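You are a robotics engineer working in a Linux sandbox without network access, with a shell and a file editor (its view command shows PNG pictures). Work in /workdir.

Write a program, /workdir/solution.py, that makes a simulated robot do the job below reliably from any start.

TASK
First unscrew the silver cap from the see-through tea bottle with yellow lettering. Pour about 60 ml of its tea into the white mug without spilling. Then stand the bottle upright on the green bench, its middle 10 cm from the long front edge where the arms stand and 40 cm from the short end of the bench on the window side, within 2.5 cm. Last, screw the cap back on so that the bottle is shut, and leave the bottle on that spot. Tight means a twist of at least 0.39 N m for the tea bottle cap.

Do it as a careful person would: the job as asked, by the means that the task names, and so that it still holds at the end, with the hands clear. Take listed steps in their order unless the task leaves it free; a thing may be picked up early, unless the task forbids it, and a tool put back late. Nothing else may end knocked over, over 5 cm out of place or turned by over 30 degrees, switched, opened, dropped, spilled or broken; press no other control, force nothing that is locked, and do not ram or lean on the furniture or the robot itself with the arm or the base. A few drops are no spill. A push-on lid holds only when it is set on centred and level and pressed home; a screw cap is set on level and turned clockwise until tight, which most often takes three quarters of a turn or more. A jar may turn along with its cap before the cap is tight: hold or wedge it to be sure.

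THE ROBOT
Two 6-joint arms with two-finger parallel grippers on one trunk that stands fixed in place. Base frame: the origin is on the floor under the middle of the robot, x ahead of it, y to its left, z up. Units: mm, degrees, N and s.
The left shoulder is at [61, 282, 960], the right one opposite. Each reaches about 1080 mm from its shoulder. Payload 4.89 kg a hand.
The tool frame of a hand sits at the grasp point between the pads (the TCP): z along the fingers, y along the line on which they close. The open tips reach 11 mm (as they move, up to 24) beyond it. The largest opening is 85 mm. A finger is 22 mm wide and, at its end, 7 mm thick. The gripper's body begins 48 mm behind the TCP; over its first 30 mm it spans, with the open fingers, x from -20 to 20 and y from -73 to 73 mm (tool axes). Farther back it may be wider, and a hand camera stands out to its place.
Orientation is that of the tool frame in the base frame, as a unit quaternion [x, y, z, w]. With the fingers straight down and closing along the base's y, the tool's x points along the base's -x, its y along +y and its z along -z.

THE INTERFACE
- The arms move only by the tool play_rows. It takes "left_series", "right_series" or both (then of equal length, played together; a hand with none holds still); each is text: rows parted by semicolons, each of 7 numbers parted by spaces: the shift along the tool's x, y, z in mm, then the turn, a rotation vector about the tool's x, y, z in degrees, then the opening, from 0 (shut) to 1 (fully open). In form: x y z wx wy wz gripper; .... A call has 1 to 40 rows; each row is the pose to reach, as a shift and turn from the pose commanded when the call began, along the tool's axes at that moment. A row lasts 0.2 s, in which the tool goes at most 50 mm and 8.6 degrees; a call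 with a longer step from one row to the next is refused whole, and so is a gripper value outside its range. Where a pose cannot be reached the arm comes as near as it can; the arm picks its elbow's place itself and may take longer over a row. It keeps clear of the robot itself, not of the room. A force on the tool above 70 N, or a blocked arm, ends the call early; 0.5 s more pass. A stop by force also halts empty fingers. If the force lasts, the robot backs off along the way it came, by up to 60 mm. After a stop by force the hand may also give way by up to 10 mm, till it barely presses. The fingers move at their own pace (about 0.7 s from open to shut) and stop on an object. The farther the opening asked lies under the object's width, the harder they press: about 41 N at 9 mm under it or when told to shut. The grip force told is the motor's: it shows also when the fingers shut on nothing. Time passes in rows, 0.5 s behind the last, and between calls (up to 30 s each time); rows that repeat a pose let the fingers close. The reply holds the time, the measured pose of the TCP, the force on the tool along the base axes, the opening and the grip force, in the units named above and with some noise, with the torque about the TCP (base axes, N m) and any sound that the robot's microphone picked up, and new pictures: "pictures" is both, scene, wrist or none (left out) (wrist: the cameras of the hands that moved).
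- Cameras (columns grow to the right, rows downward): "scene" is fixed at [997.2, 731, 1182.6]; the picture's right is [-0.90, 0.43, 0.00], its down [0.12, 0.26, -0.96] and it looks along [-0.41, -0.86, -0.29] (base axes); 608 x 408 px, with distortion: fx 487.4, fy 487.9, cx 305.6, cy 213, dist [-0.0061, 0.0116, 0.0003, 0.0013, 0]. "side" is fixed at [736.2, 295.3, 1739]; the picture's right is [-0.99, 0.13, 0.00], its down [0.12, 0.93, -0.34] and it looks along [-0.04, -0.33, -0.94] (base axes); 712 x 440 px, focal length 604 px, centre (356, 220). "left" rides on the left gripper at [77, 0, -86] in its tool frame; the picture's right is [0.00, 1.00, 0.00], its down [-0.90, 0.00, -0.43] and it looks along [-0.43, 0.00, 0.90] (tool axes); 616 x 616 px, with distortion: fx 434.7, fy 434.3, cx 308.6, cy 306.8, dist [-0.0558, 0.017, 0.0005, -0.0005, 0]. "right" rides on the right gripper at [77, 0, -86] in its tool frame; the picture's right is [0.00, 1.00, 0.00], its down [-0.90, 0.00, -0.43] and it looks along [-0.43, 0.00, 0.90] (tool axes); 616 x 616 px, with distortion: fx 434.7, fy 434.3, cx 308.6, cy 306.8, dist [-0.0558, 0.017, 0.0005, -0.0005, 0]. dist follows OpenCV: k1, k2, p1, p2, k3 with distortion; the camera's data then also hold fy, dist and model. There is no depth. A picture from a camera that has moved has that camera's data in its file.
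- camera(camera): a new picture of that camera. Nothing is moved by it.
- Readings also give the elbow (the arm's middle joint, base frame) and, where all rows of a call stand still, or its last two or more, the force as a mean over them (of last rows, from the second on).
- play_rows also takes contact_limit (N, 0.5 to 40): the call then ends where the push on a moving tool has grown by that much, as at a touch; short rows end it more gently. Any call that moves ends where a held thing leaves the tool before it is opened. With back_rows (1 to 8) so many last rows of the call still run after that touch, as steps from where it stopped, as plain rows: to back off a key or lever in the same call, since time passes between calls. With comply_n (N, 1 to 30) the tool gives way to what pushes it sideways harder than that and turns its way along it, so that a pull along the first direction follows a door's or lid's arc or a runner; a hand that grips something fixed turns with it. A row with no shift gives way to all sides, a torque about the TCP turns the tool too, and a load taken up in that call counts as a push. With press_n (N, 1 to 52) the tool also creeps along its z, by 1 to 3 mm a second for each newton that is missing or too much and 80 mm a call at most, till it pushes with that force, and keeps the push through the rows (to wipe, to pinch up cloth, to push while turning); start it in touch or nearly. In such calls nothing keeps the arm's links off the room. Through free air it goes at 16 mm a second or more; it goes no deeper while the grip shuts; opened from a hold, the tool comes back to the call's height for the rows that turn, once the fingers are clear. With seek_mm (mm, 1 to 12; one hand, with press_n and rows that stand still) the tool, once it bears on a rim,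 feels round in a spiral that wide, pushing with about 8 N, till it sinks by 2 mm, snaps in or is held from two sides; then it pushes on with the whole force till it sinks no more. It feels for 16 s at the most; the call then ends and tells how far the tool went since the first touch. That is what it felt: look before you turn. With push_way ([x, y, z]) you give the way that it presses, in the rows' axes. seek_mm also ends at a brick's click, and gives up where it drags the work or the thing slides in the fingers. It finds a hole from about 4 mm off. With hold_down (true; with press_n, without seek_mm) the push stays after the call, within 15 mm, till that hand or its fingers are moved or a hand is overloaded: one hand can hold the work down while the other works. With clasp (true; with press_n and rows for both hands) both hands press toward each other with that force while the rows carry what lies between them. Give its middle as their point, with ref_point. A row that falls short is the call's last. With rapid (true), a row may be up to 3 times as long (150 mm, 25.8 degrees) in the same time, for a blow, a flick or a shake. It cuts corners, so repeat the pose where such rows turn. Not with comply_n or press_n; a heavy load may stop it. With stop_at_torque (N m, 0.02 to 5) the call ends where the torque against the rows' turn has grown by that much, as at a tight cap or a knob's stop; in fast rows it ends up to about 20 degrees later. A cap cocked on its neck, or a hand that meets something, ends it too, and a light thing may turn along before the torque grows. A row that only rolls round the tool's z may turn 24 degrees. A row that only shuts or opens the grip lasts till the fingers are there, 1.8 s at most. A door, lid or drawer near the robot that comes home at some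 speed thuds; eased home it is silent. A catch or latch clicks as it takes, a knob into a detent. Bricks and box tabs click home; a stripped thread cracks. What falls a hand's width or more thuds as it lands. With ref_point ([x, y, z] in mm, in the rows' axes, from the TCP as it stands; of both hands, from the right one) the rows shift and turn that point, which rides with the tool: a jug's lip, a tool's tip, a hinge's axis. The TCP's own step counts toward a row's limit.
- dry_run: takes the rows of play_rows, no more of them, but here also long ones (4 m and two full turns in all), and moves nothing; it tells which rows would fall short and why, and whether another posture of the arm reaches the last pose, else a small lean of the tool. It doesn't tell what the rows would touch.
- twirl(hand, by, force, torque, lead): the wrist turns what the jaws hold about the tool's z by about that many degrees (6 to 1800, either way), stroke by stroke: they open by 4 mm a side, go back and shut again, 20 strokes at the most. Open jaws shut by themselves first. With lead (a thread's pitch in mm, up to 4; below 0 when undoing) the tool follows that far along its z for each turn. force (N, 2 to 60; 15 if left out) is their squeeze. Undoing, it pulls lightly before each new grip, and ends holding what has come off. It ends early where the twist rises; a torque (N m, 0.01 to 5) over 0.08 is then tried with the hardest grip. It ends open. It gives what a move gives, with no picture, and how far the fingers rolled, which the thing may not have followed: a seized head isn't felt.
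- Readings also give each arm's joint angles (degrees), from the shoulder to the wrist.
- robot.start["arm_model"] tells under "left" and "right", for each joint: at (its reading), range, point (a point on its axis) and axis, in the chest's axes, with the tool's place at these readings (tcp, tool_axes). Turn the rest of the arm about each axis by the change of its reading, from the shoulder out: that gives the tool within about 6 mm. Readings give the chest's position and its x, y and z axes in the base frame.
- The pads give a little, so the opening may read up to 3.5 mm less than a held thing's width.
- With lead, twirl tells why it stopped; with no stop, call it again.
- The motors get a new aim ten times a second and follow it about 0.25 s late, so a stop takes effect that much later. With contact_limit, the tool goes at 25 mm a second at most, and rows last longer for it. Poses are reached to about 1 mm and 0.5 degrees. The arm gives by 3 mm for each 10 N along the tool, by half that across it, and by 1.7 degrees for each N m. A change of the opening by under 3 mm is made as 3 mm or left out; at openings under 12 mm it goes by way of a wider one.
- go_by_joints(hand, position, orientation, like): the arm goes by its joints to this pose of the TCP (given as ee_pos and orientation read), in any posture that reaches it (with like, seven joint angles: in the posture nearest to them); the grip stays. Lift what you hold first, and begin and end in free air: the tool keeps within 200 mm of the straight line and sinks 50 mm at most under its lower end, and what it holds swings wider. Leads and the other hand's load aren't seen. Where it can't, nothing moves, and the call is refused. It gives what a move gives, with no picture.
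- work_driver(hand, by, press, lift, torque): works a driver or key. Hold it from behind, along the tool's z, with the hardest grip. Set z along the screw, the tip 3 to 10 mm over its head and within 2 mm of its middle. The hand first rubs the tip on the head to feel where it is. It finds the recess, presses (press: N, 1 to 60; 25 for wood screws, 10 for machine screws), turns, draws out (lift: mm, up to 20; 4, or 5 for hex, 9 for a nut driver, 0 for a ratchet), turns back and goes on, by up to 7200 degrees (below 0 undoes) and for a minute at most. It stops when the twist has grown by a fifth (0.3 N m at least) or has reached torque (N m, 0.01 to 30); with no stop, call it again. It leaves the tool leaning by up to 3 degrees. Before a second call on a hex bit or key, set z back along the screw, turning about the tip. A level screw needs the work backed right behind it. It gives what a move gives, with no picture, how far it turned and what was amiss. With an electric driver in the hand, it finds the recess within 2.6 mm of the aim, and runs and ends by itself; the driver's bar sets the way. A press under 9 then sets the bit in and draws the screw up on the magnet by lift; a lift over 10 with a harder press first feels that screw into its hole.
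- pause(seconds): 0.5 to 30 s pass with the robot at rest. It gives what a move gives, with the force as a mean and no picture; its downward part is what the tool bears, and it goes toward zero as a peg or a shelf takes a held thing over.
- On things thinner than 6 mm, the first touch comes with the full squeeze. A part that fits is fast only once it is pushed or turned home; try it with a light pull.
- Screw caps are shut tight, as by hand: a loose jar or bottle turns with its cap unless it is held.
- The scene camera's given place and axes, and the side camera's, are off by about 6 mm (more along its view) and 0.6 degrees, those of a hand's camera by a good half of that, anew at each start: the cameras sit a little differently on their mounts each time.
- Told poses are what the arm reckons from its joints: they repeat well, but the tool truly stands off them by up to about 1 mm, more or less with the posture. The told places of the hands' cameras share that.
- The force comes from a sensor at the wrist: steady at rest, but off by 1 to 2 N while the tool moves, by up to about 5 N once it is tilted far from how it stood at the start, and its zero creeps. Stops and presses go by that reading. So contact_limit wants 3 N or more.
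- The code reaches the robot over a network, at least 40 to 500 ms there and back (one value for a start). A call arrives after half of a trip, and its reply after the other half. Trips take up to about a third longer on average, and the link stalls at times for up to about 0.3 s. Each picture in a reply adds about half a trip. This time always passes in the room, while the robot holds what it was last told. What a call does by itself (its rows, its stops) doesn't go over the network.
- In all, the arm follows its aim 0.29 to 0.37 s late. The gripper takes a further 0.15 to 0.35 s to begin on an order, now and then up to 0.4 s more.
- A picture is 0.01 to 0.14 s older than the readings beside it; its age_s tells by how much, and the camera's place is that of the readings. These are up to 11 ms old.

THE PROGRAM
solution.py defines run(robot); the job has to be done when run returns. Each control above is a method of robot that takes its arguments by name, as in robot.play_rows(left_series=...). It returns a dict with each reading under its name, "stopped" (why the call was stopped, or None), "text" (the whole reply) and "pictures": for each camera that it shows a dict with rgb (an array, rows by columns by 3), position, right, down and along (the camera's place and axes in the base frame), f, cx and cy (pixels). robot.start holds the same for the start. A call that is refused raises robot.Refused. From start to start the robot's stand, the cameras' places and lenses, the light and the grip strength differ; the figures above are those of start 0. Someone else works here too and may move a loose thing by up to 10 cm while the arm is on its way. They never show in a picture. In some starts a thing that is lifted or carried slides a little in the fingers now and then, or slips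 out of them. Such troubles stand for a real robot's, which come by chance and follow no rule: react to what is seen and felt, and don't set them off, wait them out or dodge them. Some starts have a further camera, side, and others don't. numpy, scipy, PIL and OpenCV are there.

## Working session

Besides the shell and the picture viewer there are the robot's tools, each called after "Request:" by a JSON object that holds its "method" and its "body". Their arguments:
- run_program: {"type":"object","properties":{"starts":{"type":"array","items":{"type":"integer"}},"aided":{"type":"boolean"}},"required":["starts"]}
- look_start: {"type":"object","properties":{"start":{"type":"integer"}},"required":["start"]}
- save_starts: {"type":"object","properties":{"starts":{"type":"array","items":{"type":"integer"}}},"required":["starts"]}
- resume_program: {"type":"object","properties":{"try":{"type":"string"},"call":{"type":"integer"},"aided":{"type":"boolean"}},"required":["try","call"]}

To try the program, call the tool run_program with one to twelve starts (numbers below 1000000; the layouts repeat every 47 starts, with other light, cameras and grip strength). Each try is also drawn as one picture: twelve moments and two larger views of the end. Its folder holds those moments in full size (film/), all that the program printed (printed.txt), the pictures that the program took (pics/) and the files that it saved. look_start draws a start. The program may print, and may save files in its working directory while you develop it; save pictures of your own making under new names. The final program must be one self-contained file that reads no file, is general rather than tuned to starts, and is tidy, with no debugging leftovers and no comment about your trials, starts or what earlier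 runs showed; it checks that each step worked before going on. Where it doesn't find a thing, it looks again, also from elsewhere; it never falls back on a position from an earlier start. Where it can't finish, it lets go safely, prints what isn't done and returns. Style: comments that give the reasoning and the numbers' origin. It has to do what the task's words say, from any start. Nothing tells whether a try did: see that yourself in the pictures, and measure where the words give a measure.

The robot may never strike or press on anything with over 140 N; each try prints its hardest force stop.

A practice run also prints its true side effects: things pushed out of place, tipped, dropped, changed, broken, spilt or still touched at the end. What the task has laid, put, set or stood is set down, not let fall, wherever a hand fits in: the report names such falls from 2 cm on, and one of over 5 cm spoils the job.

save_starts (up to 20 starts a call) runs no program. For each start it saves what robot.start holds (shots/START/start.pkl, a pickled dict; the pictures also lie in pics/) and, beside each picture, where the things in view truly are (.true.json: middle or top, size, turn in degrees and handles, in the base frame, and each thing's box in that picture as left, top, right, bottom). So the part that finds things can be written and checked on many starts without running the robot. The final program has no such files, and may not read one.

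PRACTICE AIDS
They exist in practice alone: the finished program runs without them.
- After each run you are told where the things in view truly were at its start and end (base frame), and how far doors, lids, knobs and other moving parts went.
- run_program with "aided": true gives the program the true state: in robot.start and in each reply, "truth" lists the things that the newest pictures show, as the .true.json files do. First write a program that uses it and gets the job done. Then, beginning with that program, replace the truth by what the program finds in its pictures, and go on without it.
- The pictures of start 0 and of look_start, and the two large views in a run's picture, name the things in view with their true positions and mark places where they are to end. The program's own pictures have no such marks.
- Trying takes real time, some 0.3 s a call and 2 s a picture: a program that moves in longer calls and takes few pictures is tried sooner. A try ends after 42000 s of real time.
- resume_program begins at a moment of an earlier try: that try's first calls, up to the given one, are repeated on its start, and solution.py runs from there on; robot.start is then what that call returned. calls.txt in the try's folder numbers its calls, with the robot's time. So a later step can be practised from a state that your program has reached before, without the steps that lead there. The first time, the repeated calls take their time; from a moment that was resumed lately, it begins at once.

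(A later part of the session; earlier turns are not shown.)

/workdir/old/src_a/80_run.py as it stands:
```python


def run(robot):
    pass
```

```bash
cd /workdir && cat src/30_find.py src/40_arm.py
```

```text
# ---------------------------------------------------------------- finding things in pictures

def green(view):
    """The bench's mat: green 0.6 to 0.9 over red; unlike the blue pail it isn't under blue."""
    return (view.ratio(1, 0) > 0.3) & (view.ratio(1, 2) > 0)


def mat_corner(view, height):
    """The mat's front corner on the window side (the robot's right), and the front edge's yaw.

    The mat's border is laid onto a plane at this height; None unless both edges show.
    """
    mask = cv2.morphologyEx(green(view).astype(np.uint8), cv2.MORPH_OPEN, np.ones((3, 3), np.uint8))
    contours = cv2.findContours(mask, cv2.RETR_EXTERNAL, cv2.CHAIN_APPROX_NONE)[0]
    if not contours:
        return None
    pixels = max(contours, key=cv2.contourArea)[:, 0]
    inside = cv2.erode(view.free, np.ones((7, 7)), borderValue=0)[pixels[:, 1], pixels[:, 0]] > 0
    if inside.sum() < 200:
        return None
    border = view.on_plane(pixels[inside], height)
    fits = []
    for yaw in np.arange(-20, 20, 0.1):
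        spots = (border @ turn(yaw * UP))[:, :2]
        on_edge = np.abs(spots - np.percentile(spots, 3, axis=0)) < 2
        fits.append((on_edge.sum(), yaw, spots, on_edge))
    _, yaw, spots, on_edge = max(fits, key=lambda fit: fit[0])
    if on_edge.sum(axis=0).min() < 80:
        return None
    return turn(yaw * UP) @ [np.median(spots[on_edge[:, 0], 0]), np.median(spots[on_edge[:, 1], 1]), height], yaw


def spots_of_colour(view, mask, height):
    """Points on a level plane, 4 px apart, that show within patches of this colour."""
    patches = mask.astype(np.uint8)
    contours = cv2.findContours(patches, cv2.RETR_EXTERNAL, cv2.CHAIN_APPROX_SIMPLE)[0]
    cv2.drawContours(patches, contours, -1, 1, cv2.FILLED)      # a mug's inside lies in shade
    solid = cv2.erode(patches * view.free, np.ones((7, 7), np.uint8))
    pixels = 4 * np.argwhere(solid[::4, ::4])[:, ::-1]
    return view.on_plane(pixels, height) if len(pixels) else np.zeros((0, 3))


def fit_upright(view, shape, feet, height, height_spread):
    """The best fit of an upright shape from among these foot points, and its score."""
    outline = shape.outline(view, lambda foot: (foot, UP))
    return outline.search(height * UP, [1e4, 1e4, height_spread], feet, reach=3, keep=8)


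def fit_held(view, shape, foot, axis, tcp, tool, slide, depth, pitch):
    """The foot and axis of a held thing, both in the tool frame, and the score of the fit.

    The flat pads keep it centred and square between them, but it can shift in their plane and
    pitch about the line on which they close. `slide` (along its axis), `depth` (across it) and
    `pitch` are the (half width, step) of the search round the given foot and axis.
    """
    across = np.cross(axis, [0, 1, 0])

    def placed(params):
        swing = turn(params[:, 3:4] * [0, 1, 0] + params[:, 4:5] * across)
        shifted = foot + params[:, :3] @ np.array([axis, across, [0, 1, 0]])
        return np.einsum("nij,nj->ni", swing, shifted), swing @ axis

    def in_room(params):
        feet, axes = placed(params)
        return tcp + feet @ tool.T, axes @ tool.T

    params, score = shape.outline(view, in_room).search(
        np.zeros(5), [slide[0], depth[0], 0.5, pitch[0], 0.5],
        grid(np.zeros(5), slide, depth, None, pitch, None), reach=5, keep=12)
    feet, axes = placed(params[None])
    return feet[0], axes[0], score


def tea_in_bottle(view, foot):
    """Millilitres in the standing bottle, from the height of the band on its near side, or None.

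    The band is lightest just over the floor, grows deep amber toward the top, and ends where the
    greyer surface begins. Taking both edges from one picture cancels the camera's errors.
    """
    step = 0.05
    heights = np.arange(0, 60, step)
    ring = foot + 40 * turn(np.linspace(-45, 45, 61)[:, None] * UP) @ unit((view.place - foot) * [1, 1, 0])
    colour = np.median(sample(view.smooth, view.project(ring + heights[:, None, None] * UP)), axis=1)
    rise = gaussian_filter1d(colour, 0.4 / step, axis=0, order=1) / step
    lightest = heights[np.argmax(colour[:, 1] * (heights < 11))]
    floor = heights[np.argmax(rise[:, 1] * (heights < lightest) * (heights > lightest - 3.5))]
    # Blue jumps by 8 to 35 % a millimetre at the surface, and by under 4 % within the band.
    jumps = ((rise[:, 2] == maximum_filter1d(rise[:, 2], 41)) & (rise[:, 2] > 0.045 * (colour[:, 2] + 20))
             & (heights > lightest))
    if not jumps.any():
        return None
    # The blur of the lower edge adds 0.7 mm to the band.
    return np.pi * TEA_RADIUS ** 2 * (heights[jumps][0] - floor - 0.7) / 1000


def tea_kept(tilt):
    """Millilitres that stay in the bottle at this tilt: all that lies lower than the lip."""
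    depths = LIP_STEP + np.arange(0.5, INNER_HEIGHT) / np.tan(np.radians(tilt))     # in 1 mm slices
    fill = np.clip(depths / TEA_RADIUS - 1, -1, 1)
    return TEA_RADIUS ** 2 * np.sum(np.arccos(-fill) + fill * np.sqrt(1 - fill ** 2)) / 1000


def tilt_that_keeps(millilitres):
    tilts = np.arange(95, 20, -0.25)
    return np.interp(millilitres, [tea_kept(tilt) for tilt in tilts], tilts)


def room_on_mat(view, spots, corner, bench_axes):
    """How far these points of the bench are from anything but bare mat in this picture."""
    cell = 2.0
    ahead, along = np.meshgrid(np.arange(0, 520, cell), np.arange(0, 900, cell), indexing="ij")
    points = corner + np.stack([ahead, along, 0 * ahead], axis=-1) @ bench_axes.T
    bare = sample(green(view) * view.free, view.project(points), cv2.BORDER_CONSTANT) > 0.7
    room = cell * cv2.distanceTransform(bare.astype(np.uint8), cv2.DIST_L2, 5)
    return sample(room, ((spots - corner) @ bench_axes)[:, 1::-1] / cell, cv2.BORDER_CONSTANT)
# ---------------------------------------------------------------- the arms

class Trouble(Exception):
    """A step that could not be done."""


def pointing_down(yaw, tilt=0.0):
    """Fingers down, leaning by `tilt` toward the heading `yaw`, which the camera looks along too."""
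    return turn(yaw * UP) @ turn([0, -tilt, 0]) @ np.diag([-1.0, 1.0, -1.0])


def pointing_level(yaw, dip=0.0):
    """Fingers toward the heading `yaw` and dipped by `dip`, with the camera on top."""
    return turn(yaw * UP) @ turn([0, dip, 0]) @ np.array([[0.0, 0, 1], [0, -1, 0], [1, 0, 0]])


def heading(yaw):
    return turn(yaw * UP)[:, 0]


def yaw_of(direction):
    return np.degrees(np.arctan2(direction[1], direction[0]))


def apart(a, b):
    """The distance as seen from above."""
    return np.linalg.norm((a - b)[..., :2], axis=-1)


def shares(*row_counts):
    """How much of a move is done after each row; the slowest part sets their number."""
    count = max(1, int(np.ceil(max(row_counts))))
    return np.arange(1, count + 1) / count


def left_reaches(position, fingers=-UP):
    return np.linalg.norm(position - WRIST_LENGTH * fingers - LEFT_SHOULDER, axis=-1) < WRIST_REACH


class Arm:
    """One arm with its hand camera, moved by poses in the base frame."""

    def __init__(self, robot, hand, readings):
        self.robot, self.hand = robot, hand
        self.readings = readings                     # the newest, shared by both arms
        self.opening = 1.0
        view = View(robot.start["pictures"][hand])
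        self.camera_place, self.camera_axes = (view.place - self.tcp) @ self.tool, self.tool.T @ view.axes

    def reading(self, name):
        return np.array(self.readings[f"{self.hand}_{name}"], float)

    @property
    def tcp(self):
        return self.reading("ee_pos")

    @property
    def tool(self):
        return Rotation.from_quat(self.reading("orientation")).as_matrix()

    def wait(self, seconds):
        self.readings.update(self.robot.pause(seconds=seconds))

    def look(self, masked=True):
        """A picture placed by the settled arm's readings, so that sight and motion agree."""
        self.wait(0.5)
        view = View(self.robot.camera(camera=self.hand)["pictures"][self.hand])
        view.place, view.axes = self.tcp + self.tool @ self.camera_place, self.tool @ self.camera_axes
        if masked:
            self.mask_in(view)
        return view

    def mask_in(self, view):
        view.free *= hand_mask(view, self.tcp, self.tool, self.reading("gripper_width"))

    def calibrate(self):
        """Finds how the camera sits on the open hand; another background may help a poor fit."""
        for _ in range(3):
            error, score = mount_error(self.look(masked=False), self.tcp, self.tool)
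            if score > 0.7:
                self.camera_place, self.camera_axes = self.camera_place + error[:3], turn(error[3:]) @ self.camera_axes
                return
            self.move(self.tcp + [-40, 0, 15])
        raise Trouble(f"the {self.hand} camera doesn't show its own fingers")

    def follow(self, poses, **options):
        """Plays one row for each (position, tool) pose. True unless it was stopped on the way."""
        start, axes = self.tcp, self.tool
        while poses:
            rows = []
            for position, tool in poses[:40]:
                swing = Rotation.from_matrix(axes.T @ tool).as_rotvec(degrees=True)
                if np.linalg.norm(swing) > 170:      # a rotation vector flips over at 180 degrees
                    break
                rows.append([*(position - start) @ axes, *swing, self.opening])
            series = "; ".join(" ".join(f"{value:.3f}" for value in row) for row in rows)
            self.readings.update(self.robot.play_rows(**{f"{self.hand}_series": series}, **options))
            if self.readings["stopped"]:
                return False
            (start, axes), poses = poses[len(rows) - 1], poses[len(rows):]
        return True

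    def line(self, position, tool=None, pace=30.0, spin=7.0):
        """Poses from here to there, at most `pace` mm and `spin` degrees apart."""
        swing = np.zeros(3) if tool is None else Rotation.from_matrix(tool @ self.tool.T).as_rotvec(degrees=True)
        return [(self.tcp + share * (position - self.tcp), turn(share * swing) @ self.tool)
                for share in shares(np.linalg.norm(position - self.tcp) / pace, np.linalg.norm(swing) / spin)]

    def travel(self, poses, **options):
        """Follows poses through free air, so it has to arrive."""
        if not self.follow(poses, **options) or np.linalg.norm(self.tcp - poses[-1][0]) > 8:
            raise Trouble(f"the {self.hand} arm fell short ({self.readings['stopped'] or 'out of reach'})")

    def move(self, position, tool=None, pace=30.0, spin=7.0, **options):
        self.travel(self.line(position, tool, pace, spin), **options)

    def feel(self, position, tool=None, pace=2.0, limit=4.0):
        """Moves gently; True if it touched something before the end."""
        return not self.follow(self.line(position, tool, pace, 2.0), contact_limit=limit)

    def grip(self, opening):
        """The fingers need up to 0.75 s to begin and 0.7 s to move, so the pose is held for 6 rows."""
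        self.opening = opening
        self.follow([(self.tcp, self.tool)] * 6)

    def holds(self, width):
        return self.opening == 0 and abs(self.reading("gripper_width") - width) < 3

    def swing(self, position, yaw, tilt=0.0):
        """Moves a hand that points down. The wrist isn't endless, so yaw 170 to -170 is the long way."""
        joints = self.reading("joint angles")
        tilt_now = np.degrees(np.arctan2(-self.tool[2, 0], -self.tool[2, 2]))
        yaw_now = yaw_of(self.tool[:, 1]) - 90
        yaw_now += 360 * round((joints[6] - joints[0] - yaw_now) / 360)
        self.travel([(self.tcp + share * (position - self.tcp),
                      pointing_down(yaw_now + share * (yaw - yaw_now), tilt_now + share * (tilt - tilt_now)))
                     for share in shares(np.linalg.norm(position - self.tcp) / 30,
                                         np.hypot(yaw - yaw_now, tilt - tilt_now) / 7.5)])
```

```bash
cd /workdir && cat src/50_job.py src/80_run.py
```

```text
# ---------------------------------------------------------------- the job

class Job:
    """What is known of the bench and its things, and the steps. Each step can be begun anew."""

    def __init__(self, robot):
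        self.robot, self.readings = robot, dict(robot.start)
        self.left, self.right = Arm(robot, "left", self.readings), Arm(robot, "right", self.readings)
        self.level_tool = pointing_level(APPROACH_YAW)
        self.corner = self.bench_axes = self.goal = None
        self.bottle = self.mug = self.cap = None     # where they were last seen or put on the bench
        self.cap_spot = None                         # where the cap can be laid
        self.shape = SHUT_BOTTLE
        self.held_foot = self.held_axis = None       # the gripped bottle in the right hand's frame
        self.neck_offset = np.zeros(3)               # the two arms disagree by up to 3 mm
        self.bottle_aloft = self.cap_aloft = False
        self.tea = self.first_tea = None

    # ---- the bench

    def on_bench(self, ahead, along, up=0.0):
        """A point by its distances from the front edge, the window end and the top."""
        return self.corner + self.bench_axes @ [ahead, along, up]

    def over(self, point, height):
        """The place at this height above the bench, straight over or under the point."""
        return np.append(point[:2], self.corner[2] + height)

    def find_bench(self):
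        """Two lines of sight to the corner give its place and the height of the top."""
        sights = []
        for elsewhere in ([520, -300, 1220], [520, -480, 1220], [600, -120, 1250], [420, -350, 1280], None):
            view = self.right.look()
            found = mat_corner(view, view.place[2] - 450)       # any plane will do for a direction
            if found is not None:
                sights.append((view.place, (found[0] - view.place) / 450, found[1]))
                if np.linalg.norm(sights[0][1] - sights[-1][1]) > 0.15:
                    break
                # Step to the corner's other side, where it still shows between the fingers.
                side = 130 if self.right.tcp[1] < found[0][1] + 20 else -90
                elsewhere = [self.right.tcp[0], found[0][1] + side, self.right.tcp[2]]
            if elsewhere is not None:
                self.right.swing(np.array(elsewhere, float), 0)
        else:
            raise Trouble("the corner of the green bench wasn't seen from two places")
        (a, ray_a, yaw_a), (b, ray_b, yaw_b) = sights[0], sights[-1]
        drop = np.linalg.lstsq(np.column_stack([ray_a, -ray_b]), b - a, rcond=None)[0]
        self.bench_axes = turn((yaw_a + yaw_b) / 2 * UP)
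        self.corner = (a + drop[0] * ray_a + b + drop[1] * ray_b) / 2 - self.bench_axes @ [TRIM, TRIM, 0]
        self.goal = self.on_bench(*SPOT)

    # ---- looking

    def sight(self, view, shape, expected=None, raised=0.0, spread=2.0):
        """The foot of an upright thing on the bench (or `raised` above it, give or take `spread`).

        It is sought all over the picture as well as where it is expected, since it may have
        been moved. A true outline scores 0.7 to 1 and a chance one about 0.6; that gives None.
        """
        height = self.corner[2] + raised
        feet = spots_of_colour(view, shape.patch(view), height + shape.patch_height) - shape.patch_height * UP
        ahead, along, _ = ((feet - self.corner) @ self.bench_axes).T
        feet = feet[(ahead > 10) & (ahead < 520) & (along > 10) & (along < 1000)]
        if expected is not None:
            step = np.linalg.norm(expected - view.place) / 150          # 3 px
            near = grid(self.over(expected, raised), (5 * step, step), (5 * step, step), (2 * spread, spread))
            feet = np.vstack([feet, near])
        if len(feet) == 0:
            return None
        foot, score = fit_upright(view, shape, feet, height, spread)
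        return foot if score > 0.65 else None

    def watch(self, target, yaw, slant, distance):
        """Aims the left camera at the target along the heading `yaw`, `slant` off straight down.

        Where the arm is too short for that, it looks from farther back at the same height.
        """
        height = distance * np.cos(np.radians(slant))
        for slant in np.arange(slant, slant + 20, 2):
            tool = pointing_down(yaw, slant - CAMERA_SLANT)
            position = target + height * (UP - np.tan(np.radians(slant)) * heading(yaw)) - tool @ CAMERA_PLACE
            if left_reaches(position, tool[:, 2]):
                break
        self.left.swing(position, yaw, slant - CAMERA_SLANT)

    def stand_by(self):
        """Takes the left hand out of the bottle's way, to where it overlooks the bench."""
        self.watch(self.on_bench(170, 560), 0, CAMERA_SLANT, 540)

    def seek(self, shape, name, places):
        """Looks for a thing with the left camera, at one stretch of the bench after the other."""
        for ahead, along in places:
            target = self.on_bench(ahead, along)
            self.watch(target, yaw_of(target - LEFT_SHOULDER), 32, 580)
            foot = self.sight(self.left.look(), shape)
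            if foot is not None:
                return foot
        raise Trouble(f"the {name} wasn't found on the bench")

    # ---- taking hold of the bottle

    def seek_bottle(self):
        """Looks over the bench from in front of it, from several places if need be."""
        for along in (280, 120, 440, 0):
            self.right.move(self.on_bench(-150, along, 250), pointing_level(APPROACH_YAW, 12))
            self.bottle = self.sight(self.right.look(), self.shape)
            if self.bottle is not None:
                return
        raise Trouble("the tea bottle wasn't found standing on the bench")

    def before_bottle(self, gap):
        return self.over(self.bottle, GRIP_HEIGHT) - gap * self.level_tool[:, 2]

    def release_bottle(self):
        """Opens the right hand and draws it back, gently while its fingers are beside the bottle."""
        self.right.grip(1)
        self.bottle_aloft = False
        away = -unit(self.right.tool[:, 2] * [1, 1, 0])
        self.right.move(self.right.tcp + 30 * away, pace=5)
        self.right.move(self.right.tcp + 190 * away)

    def approach_bottle(self):
        """Closes in by stages with a new look at each. False if the bottle has been moved."""
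        views = []
        for gap in (220, 160, 105, 60):              # from nearer, the palm hides the foot
            self.right.move(self.before_bottle(gap), self.level_tool, pace=30 if gap > 150 else 10)
            views.append(self.right.look())
            expected, self.bottle = self.bottle, self.sight(views[-1], self.shape, self.bottle)
            if self.bottle is None or apart(self.bottle, expected) > (30 if gap == 220 else 10):
                self.right.move(self.right.tcp - (220 - gap) * self.level_tool[:, 2], pace=10)
                return False
        levels = [level for level in (tea_in_bottle(view, self.bottle) for view in views[:3]) if level]
        agreeing = [a for a, b in itertools.permutations(levels, 2) if abs(a - b) < POUR_SLACK]
        self.tea = np.mean(agreeing) if agreeing else None
        return True

    def hold_bottle(self):
        """Has the right hand hold the bottle; on the way it reads the tea's level."""
        for _ in range(6):
            if self.right.holds(BOTTLE_WIDTH):
                return
            if self.right.opening == 0:
                self.release_bottle()
            if self.bottle is None:
                self.seek_bottle()
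            if self.approach_bottle():
                self.right.move(self.before_bottle(45), self.level_tool, pace=5)     # in line first
                self.right.feel(self.before_bottle(0), self.level_tool, pace=3)
                self.right.grip(0)
                self.bottle = self.over(self.right.tcp, 0)
                self.held_foot, self.held_axis = (self.bottle - self.right.tcp) @ self.right.tool, HELD_UPRIGHT
        raise Trouble("the bottle could not be gripped")

    # ---- carrying the bottle

    @property
    def tilt(self):
        """How far the right hand is rolled to the left."""
        return -yaw_of(self.right.tool[:, 0] @ self.level_tool)

    def hand_for(self, foot, tilt=0.0):
        """The right hand's pose that puts the held bottle's foot there, tilted to the left."""
        pitch = np.degrees(np.arcsin(self.held_axis[2]))
        tool = self.level_tool @ turn([0, 0, -tilt]) @ turn([0, pitch, 0])
        return foot - tool @ self.held_foot, tool

    def check_hold(self, view):
        """Measures in the left camera's picture how the bottle has slid or swung. False if unclear."""
        if not self.right.holds(BOTTLE_WIDTH):
            raise Trouble("the bottle has slipped from the hand")
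        self.right.mask_in(view)
        # It can only slide down, so the search reaches from 11 mm higher to 61 mm lower.
        foot, axis, score = fit_held(view, self.shape, -(GRIP_HEIGHT + 25) * HELD_UPRIGHT, HELD_UPRIGHT,
                                     self.right.tcp, self.right.tool, (36, 3), (9, 3), (24, 3))
        if score > 0.58:
            self.held_foot, self.held_axis = foot * [1, 0, 1], axis
        return score > 0.58

    def lift_bottle(self):
        self.stand_by()
        self.bottle_aloft = True
        self.right.move(self.right.tcp + 30 * UP, pace=6)
        self.right.move(self.over(self.right.tcp, CARRY_HEIGHT + GRIP_HEIGHT), pace=15)

    def carry_over(self, spot):
        """Brings the bottle over the spot, and gives a picture of both from the side."""
        self.watch(spot + 120 * UP, -95, 50, 400)
        self.right.move(*self.hand_for(spot + CARRY_HEIGHT * UP), pace=20)
        return self.left.look()

    def stand_bottle(self, spot):
        """Sets the carried bottle down by feel, with looks at how it hangs, and lets go of it."""
        view = self.carry_over(spot)
        if self.cap is not None:
            seen = self.sight(view, CAP, self.cap)
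            if self.in_the_way(self.cap if seen is None else seen, spot):
                self.right.move(*self.hand_for(self.on_bench(40, 100, CARRY_HEIGHT)), pace=20)
                self.choose_cap_spot()
                self.fetch_cap()
                self.lay_cap()
                view = self.carry_over(spot)
        for height, pace in ((70, 5), (20, 5), (-25, 2)):
            self.check_hold(view)
            touched = self.right.feel(*self.hand_for(spot + height * UP), pace=pace, limit=6)
            view = self.left.look()
            if touched:
                break
        self.check_hold(view)
        if not touched or (self.right.tcp + self.right.tool @ self.held_foot - spot)[2] > 12:
            self.right.move(self.over(self.right.tcp, CARRY_HEIGHT + GRIP_HEIGHT), pace=10)
            raise Trouble("the bottle wasn't felt to reach the bench")
        self.release_bottle()
        self.bottle = spot.copy()

    def move_bottle(self, spot):
        """Carries the held bottle to the spot and takes a new hold, which shows where it stands."""
        self.lift_bottle()
        self.stand_bottle(spot)
        self.hold_bottle()

    # ---- the cap

    def wrist_yaw(self, joint_angle):
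        """The left hand's yaw at which its last joint reads about this when it is over the bottle."""
        return joint_angle + yaw_of(self.bottle - LEFT_SHOULDER) + 9     # the wrist sits 9 degrees aside

    def cap_yaw(self, place):
        """Beside the bottle the left hand is narrowest toward it with its camera turned away."""
        return (yaw_of(self.bottle - place) + 190) % 360 - 190

    def in_the_way(self, spots, bottle, spare=0.0):
        """Whether the left hand, over these spots, would meet the bottle or the right hand behind it."""
        return np.any([apart(spots, bottle - behind * self.level_tool[:, 2]) < HAND_ROOM + spare
                       for behind in (0, 60, 120)], axis=0)

    def choose_cap_spot(self):
        """Picks bare mat where the cap is in nobody's way. False if it hardly fits anywhere."""
        self.stand_by()
        spots = grid(self.on_bench(220, 450), (180, 5), (300, 5), None)
        room = room_on_mat(self.left.look(), spots, self.corner, self.bench_axes)
        room *= (left_reaches(spots + 250 * UP) & ~self.in_the_way(spots, self.goal, spare=15)
                 & ~self.in_the_way(spots, self.bottle, spare=15))
        # Room beyond 65 mm is of no use to the open fingers; then a short way counts.
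        best = np.argmax(np.minimum(room, 65) - 0.03 * apart(spots, self.goal))
        if room[best] > 50:
            self.cap_spot = spots[best]
        return room[best] > 50

    def turn_cap(self, degrees):
        """Turns the left hand along the thread, anticlockwise above 0."""
        self.left.travel([(self.left.tcp + share * degrees / 360 * THREAD_PITCH * UP,
                           turn(share * degrees * UP) @ self.left.tool) for share in shares(abs(degrees) / 8)])

    def grip_cap(self, expected, raised, yaw, heights):
        """Comes down on the cap, with a look from each of the heights above it. False if it isn't there."""
        expected = self.over(expected, raised)
        for height in heights:
            self.left.swing(expected + (CAP_HEIGHT + height) * UP, yaw)
            # A loose cap may stand on the bottle's rim, 16 mm higher than a shut one.
            seen = self.sight(self.left.look(), CAP, expected, raised, spread=8 if raised else 2)
            if seen is None or apart(seen, expected) > 15:
                return False
            expected = seen
        # With the TCP at the cap's top the fingertips cover two thirds of its side.
        self.left.feel(expected + CAP_HEIGHT * UP, pointing_down(yaw), pace=4)
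        self.left.grip(0)
        if not self.left.holds(CAP_WIDTH):
            raise Trouble("the cap could not be gripped")
        return True

    def release_cap(self):
        self.left.grip(1)
        self.cap_aloft = False
        self.left.move(self.left.tcp + 30 * UP, pace=6)
        self.left.move(self.over(self.left.tcp, max(250, self.left.tcp[2] - self.corner[2])))

    def unscrew(self):
        """Takes the cap off the held bottle. False if there is none on it."""
        yaw = self.wrist_yaw(-160)                   # the last joint turns from -175 to 175
        self.left.swing(self.over(self.bottle, BOTTLE_HEIGHT + 90), yaw)
        if not self.grip_cap(self.bottle, CAP_SEAT, yaw, (65, 30)):
            return False
        self.neck_offset = self.over(self.left.tcp, 0) - self.bottle
        for _ in range(4):
            self.turn_cap(320)
            here = self.left.tcp
            if not self.left.feel(here + 10 * UP, pace=1, limit=6):      # a light pull: is it off?
                self.shape, self.cap, self.cap_aloft = OPEN_BOTTLE, None, True
                self.left.move(self.over(here, CAP_CARRY), pace=8)
                return True
            self.left.move(here)
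            self.left.grip(1)
            self.left.swing(here, yaw)
            self.left.grip(0)
        raise Trouble("the cap did not come off")

    def lay_cap(self):
        """Lays the carried cap down by feel, since it may have slid in the fingers."""
        spot, yaw = self.cap_spot, self.cap_yaw(self.cap_spot)
        if self.left.tcp[2] < self.corner[2] + CAP_CARRY - 5:
            self.left.move(self.over(self.left.tcp, CAP_CARRY), pace=8)
        self.left.swing(self.over(spot, CAP_CARRY), yaw)
        self.left.move(self.over(spot, 130), pace=20)
        self.left.move(self.over(spot, 45), pointing_down(yaw), pace=5, contact_limit=6)
        if not self.left.feel(self.over(spot, CAP_HEIGHT - 8)) or not self.left.holds(CAP_WIDTH):
            raise Trouble("the cap wasn't felt to reach the bench")
        self.cap = spot
        self.release_cap()

    def seek_cap(self):
        self.cap = self.seek(CAP, "cap", ((200, 520), (200, 300), (300, 700), (150, 130)))
        self.shape = OPEN_BOTTLE

    def fetch_cap(self):
        """Picks the cap up from the bench, unless it lies too near the standing bottle."""
        self.seek_cap()
        if not self.bottle_aloft and self.in_the_way(self.cap, self.bottle):
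            self.move_bottle(self.goal)              # the cap is moved while the bottle is up
            self.seek_cap()
        yaw = self.cap_yaw(self.cap)
        self.left.swing(self.over(self.cap, 250), yaw)
        if not self.grip_cap(self.cap, 0, yaw, (150, 70, 30)):
            raise Trouble("the cap is no longer where it lay")
        self.cap, self.cap_aloft = None, True
        self.left.move(self.left.tcp + 20 * UP, pace=5)
        self.left.move(self.over(self.left.tcp, CAP_CARRY), pace=15)

    def cap_in_hand(self):
        """The foot and the axis of the carried cap in the left hand's frame."""
        foot, axis, score = fit_held(self.left.look(), CAP, CAP_HEIGHT * UP, -UP,
                                     self.left.tcp, self.left.tool, (8, 2), (8, 2), (18, 3))
        if score < 0.65 or not self.left.holds(CAP_WIDTH):
            raise Trouble("the cap isn't seen in the fingers")
        return foot, axis

    def seat_cap(self):
        """Sets the carried cap level on the neck, round which it has only 0.5 mm of play."""
        yaw, raised = self.wrist_yaw(160), CAP_SEAT + 0.75 * THREAD_PITCH
        neck = self.over(self.bottle + self.neck_offset, raised)
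        self.left.swing(self.over(neck, CAP_CARRY), yaw)
        foot, axis = self.cap_in_hand()
        for spiral in (4, 5, 8, 11):
            tool = pointing_down(yaw) @ turn([0, np.degrees(np.arcsin(axis[0])), 0])
            seated = neck - tool @ foot
            self.left.move(seated + 22 * UP, tool, pace=6, spin=3)
            self.left.feel(seated - 4 * UP, pace=1.5, limit=3.5)
            if self.left.tcp[2] > seated[2] + 6:
                # Its skirt stands on the rim, 13 mm too high, till the spiral finds the middle.
                # A harder push on one side of the rim would tip it between the pads.
                self.left.follow([(self.left.tcp, self.left.tool)] * 2,
                                 press_n=4, seek_mm=spiral, push_way=(-axis).tolist())
            foot, axis = self.cap_in_hand()
            lean = np.degrees(np.arccos((self.left.tool @ axis)[2]))
            if (self.left.tcp + self.left.tool @ foot - neck)[2] < 6 and lean < 3:
                break
            self.left.move(self.left.tcp + 20 * UP, pace=4)
        else:
            raise Trouble("the cap doesn't sink level onto the neck")
        # Let go, the cap lies level by itself, and the new grip is true to its axis.
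        self.left.grip(1)
        self.shape, self.cap_aloft = SHUT_BOTTLE, False
        self.left.move(self.left.tcp + 30 * UP, pace=6)
        if not self.grip_cap(neck, raised, yaw, (30,)):
            raise Trouble("the cap isn't seen on the neck")

    def tighten(self):
        """Turns by steps that shrink as the twist grows, by some 0.04 N m a degree at the end.

        A stop by torque would come late, and the hand's way back from it would loosen the cap.
        """
        zero = self.left.reading("torque")[2]
        turned = turned_under_load = twist = 0.0
        while twist < TWIST_WANTED and turned_under_load < 24 and turned < 700:
            if self.left.reading("joint angles")[6] < -155:
                self.left.grip(1)
                self.left.swing(self.left.tcp, self.wrist_yaw(160))
                self.left.grip(0)
            step = max(2.0, (TWIST_WANTED - twist) / 0.045)
            self.turn_cap(-step)
            twist = self.left.reading("torque")[2] - zero
            turned += step
            turned_under_load += step * (twist > 0.3)        # much of it means that the pads slip
        self.release_cap()
        if twist < TWIST_LEAST or turned < 180:              # a cocked cap binds early
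            raise Trouble(f"the cap isn't shut: {twist:.2f} N m after {turned:.0f} degrees")
        print(f"The cap is tight: {twist:.2f} N m after {turned:.0f} degrees.")

    # ---- pouring

    def pouring_pose(self, tilt):
        """The lip comes down toward the mug's middle as the bottle tilts, its body clear of the rim."""
        upright = max(np.cos(np.radians(tilt)), 0)
        # If the bottle has slid, the lower finger is nearer the mug and needs more height.
        clearance = 18 + 0.4 * max(0, -self.held_foot[0] - GRIP_HEIGHT - 15)
        lip = (self.mug + (MUG_HEIGHT + clearance + 230 * upright ** 1.5) * UP
               + (6 + 100 * upright ** 2) * self.level_tool[:, 1])
        return self.hand_for(lip - self.level_tool @ turn([0, 0, -tilt]) @ [BOTTLE_HEIGHT, -35, 0], tilt)

    def tilt_bottle(self, end, step):
        """Tilts by `step` degrees a row, after correcting the aim at the present tilt."""
        start = self.tilt
        self.right.move(*self.pouring_pose(start), pace=4, spin=1.5)
        self.right.travel([self.pouring_pose(start + share * (end - start))
                           for share in shares(abs(end - start) / step)])

    def check_aim(self):
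        """Looks anew at how the bottle is held, and gives where the mug now stands."""
        for _ in range(2):
            view = self.left.look()
            mug = self.sight(view, MUG, self.mug)
            if self.check_hold(view) and mug is not None:
                if -self.held_foot[0] > GRIP_HEIGHT + 45:    # the shoulder begins 73 mm over the grip
                    raise Trouble("the bottle has slid too far in the hand")
                return mug
            self.left.move(self.left.tcp + 60 * self.left.tool[:, 1] + 20 * UP)
        raise Trouble("the mug and the bottle aren't both seen")

    def pour_down_to(self, last_tilt):
        """Pours till nothing more runs at this tilt. False if the mug was moved before the end."""
        self.right.move(*self.pouring_pose(0), pace=20)
        yaw = yaw_of(self.mug - LEFT_SHOULDER) - 8
        self.watch(self.mug + 170 * UP + 70 * heading(yaw), yaw, 50, 420)
        first_drop = tilt_that_keeps(self.tea)
        # The quick part ends well short of the first drop, as the tea swings on a little.
        for tilt, step in ((first_drop - 6, 2.5), (first_drop - 1.5, 0.3),
                           ((first_drop + last_tilt) / 2, 0.3), (last_tilt, 0.3)):
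            mug = self.check_aim()
            if apart(mug, self.mug) > 25:
                self.tilt_bottle(0, 2.5)
                self.mug = mug
                return False
            self.mug = mug
            self.tilt_bottle(tilt, step)
        self.right.wait(SETTLE_TIME)
        self.tilt_bottle(0, 2.5)
        return True

    # ---- the steps

    def get_ready(self):
        """The left hand waits over the bench; the right turns its fingers level, clear of all."""
        if self.corner is None:
            self.left.calibrate()
            self.right.calibrate()
            self.find_bench()
        self.stand_by()
        clear = self.on_bench(-170, 120, 380)
        self.right.move(clear)
        # This posture has the wrist flipped, so that the forearm stays above and behind the hand.
        self.readings.update(self.robot.go_by_joints(
            hand="right", position=clear.tolist(), like=[15, 25, 0, 125, 60, -75, 0],
            orientation=Rotation.from_matrix(pointing_level(APPROACH_YAW, 20)).as_quat().tolist()))
        if self.readings["stopped"] or np.linalg.norm(self.right.tcp - clear) > 8:
            raise Trouble("the right hand could not be turned level")

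    def open_bottle(self):
        self.hold_bottle()
        if not (left_reaches(self.over(self.bottle, BOTTLE_HEIGHT + 90)) and self.choose_cap_spot()):
            self.move_bottle(self.on_bench(SPOT[0] - 20, SPOT[1] - 50))     # near, but not yet on the spot
            if not self.choose_cap_spot():
                raise Trouble("there is no room to lay the cap down")
        if self.unscrew():
            self.lay_cap()
        else:
            self.seek_cap()

    def pour(self):
        """Pours by tilt, as the level can't be read meanwhile; then reads it, and adds what is missing."""
        self.hold_bottle()
        if self.tea is None:
            raise Trouble("the tea's level isn't seen")
        self.first_tea = self.first_tea or self.tea
        keep, extra_tilt = self.first_tea - POUR_ML, 0.0
        for _ in range(3):
            if self.tea < keep + POUR_SLACK:
                print(f"Poured {self.first_tea - self.tea:.0f} ml of {self.first_tea:.0f}.")
                return
            self.mug = self.seek(MUG, "white mug", ((240, 260), (240, 480), (200, 100), (350, 700)))
            self.lift_bottle()
            if not any(self.pour_down_to(tilt_that_keeps(keep) + extra_tilt) for _ in range(3)):
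                raise Trouble("the mug keeps being moved")
            self.stand_bottle(self.goal)
            self.hold_bottle()
            if self.tea is None:
                print("Poured by the tilt alone: the level of what is left isn't seen.")
                return
            extra_tilt += min(tilt_that_keeps(keep) - tilt_that_keeps(self.tea), 1.0)
        raise Trouble("too little tea has run out")

    def place_bottle(self):
        """Has the bottle stand on its spot, and the right hand hold it there."""
        self.hold_bottle()
        for _ in range(3):
            if not self.bottle_aloft and apart(self.bottle, self.goal) < SPOT_SLACK:
                return
            self.move_bottle(self.goal)
        raise Trouble("the bottle doesn't come to stand on its spot")

    def shut_bottle(self):
        self.place_bottle()
        # After a failed go the cap may lie on the neck, loose or cocked: then it comes off first.
        if not (self.cap is None and self.unscrew()):
            self.fetch_cap()
        self.seat_cap()
        self.tighten()

    def finish(self):
        self.stand_by()
        self.place_bottle()
        self.release_bottle()
        self.bottle = self.sight(self.right.look(), SHUT_BOTTLE, self.bottle)
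        if self.bottle is None or apart(self.bottle, self.goal) > SPOT_SLACK + 5:
            raise Trouble("the bottle isn't seen on its spot")
        print(f"The shut bottle stands {apart(self.bottle, self.goal):.0f} mm from its spot.")

    def let_go(self):
        """Sets down what the hands carry, opens them and draws them back."""
        if self.corner is None:
            return
        if self.cap_aloft and self.left.holds(CAP_WIDTH):
            self.lay_cap()
        elif self.left.opening == 0 or self.left.tcp[2] < self.corner[2] + 240:
            self.release_cap()
        if self.bottle_aloft and self.right.holds(BOTTLE_WIDTH):
            if self.tilt > 3:
                self.tilt_bottle(0, 2.5)
            self.stand_by()
            self.right.move(self.over(self.right.tcp, CARRY_HEIGHT + GRIP_HEIGHT), pace=10)
            taken = self.mug is not None and apart(self.mug, self.bottle) < HAND_ROOM
            self.stand_bottle(self.goal if taken else self.bottle)
        elif self.right.opening == 0:
            self.release_bottle()
def run(robot):
    job = Job(robot)
    steps = [("find the bench", job.get_ready),
             ("unscrew the cap", job.open_bottle),
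             ("pour the tea", job.pour),
             ("stand the bottle on its spot", job.place_bottle),
             ("screw the cap back on", job.shut_bottle),
             ("leave the bottle on its spot", job.finish)]
    for index, (name, step) in enumerate(steps):
        for _ in range(4):
            try:
                step()
                break
            except (Trouble, robot.Refused) as trouble:
                print(f"Trouble in trying to {name}: {trouble}.")
            try:
                job.let_go()
            except (Trouble, robot.Refused) as trouble:
                print(f"Trouble in letting go: {trouble}.")
        else:
            print("Not done: " + "; ".join(name for name, _ in steps[index:]) + ".")
            return
    print("Done.")
```

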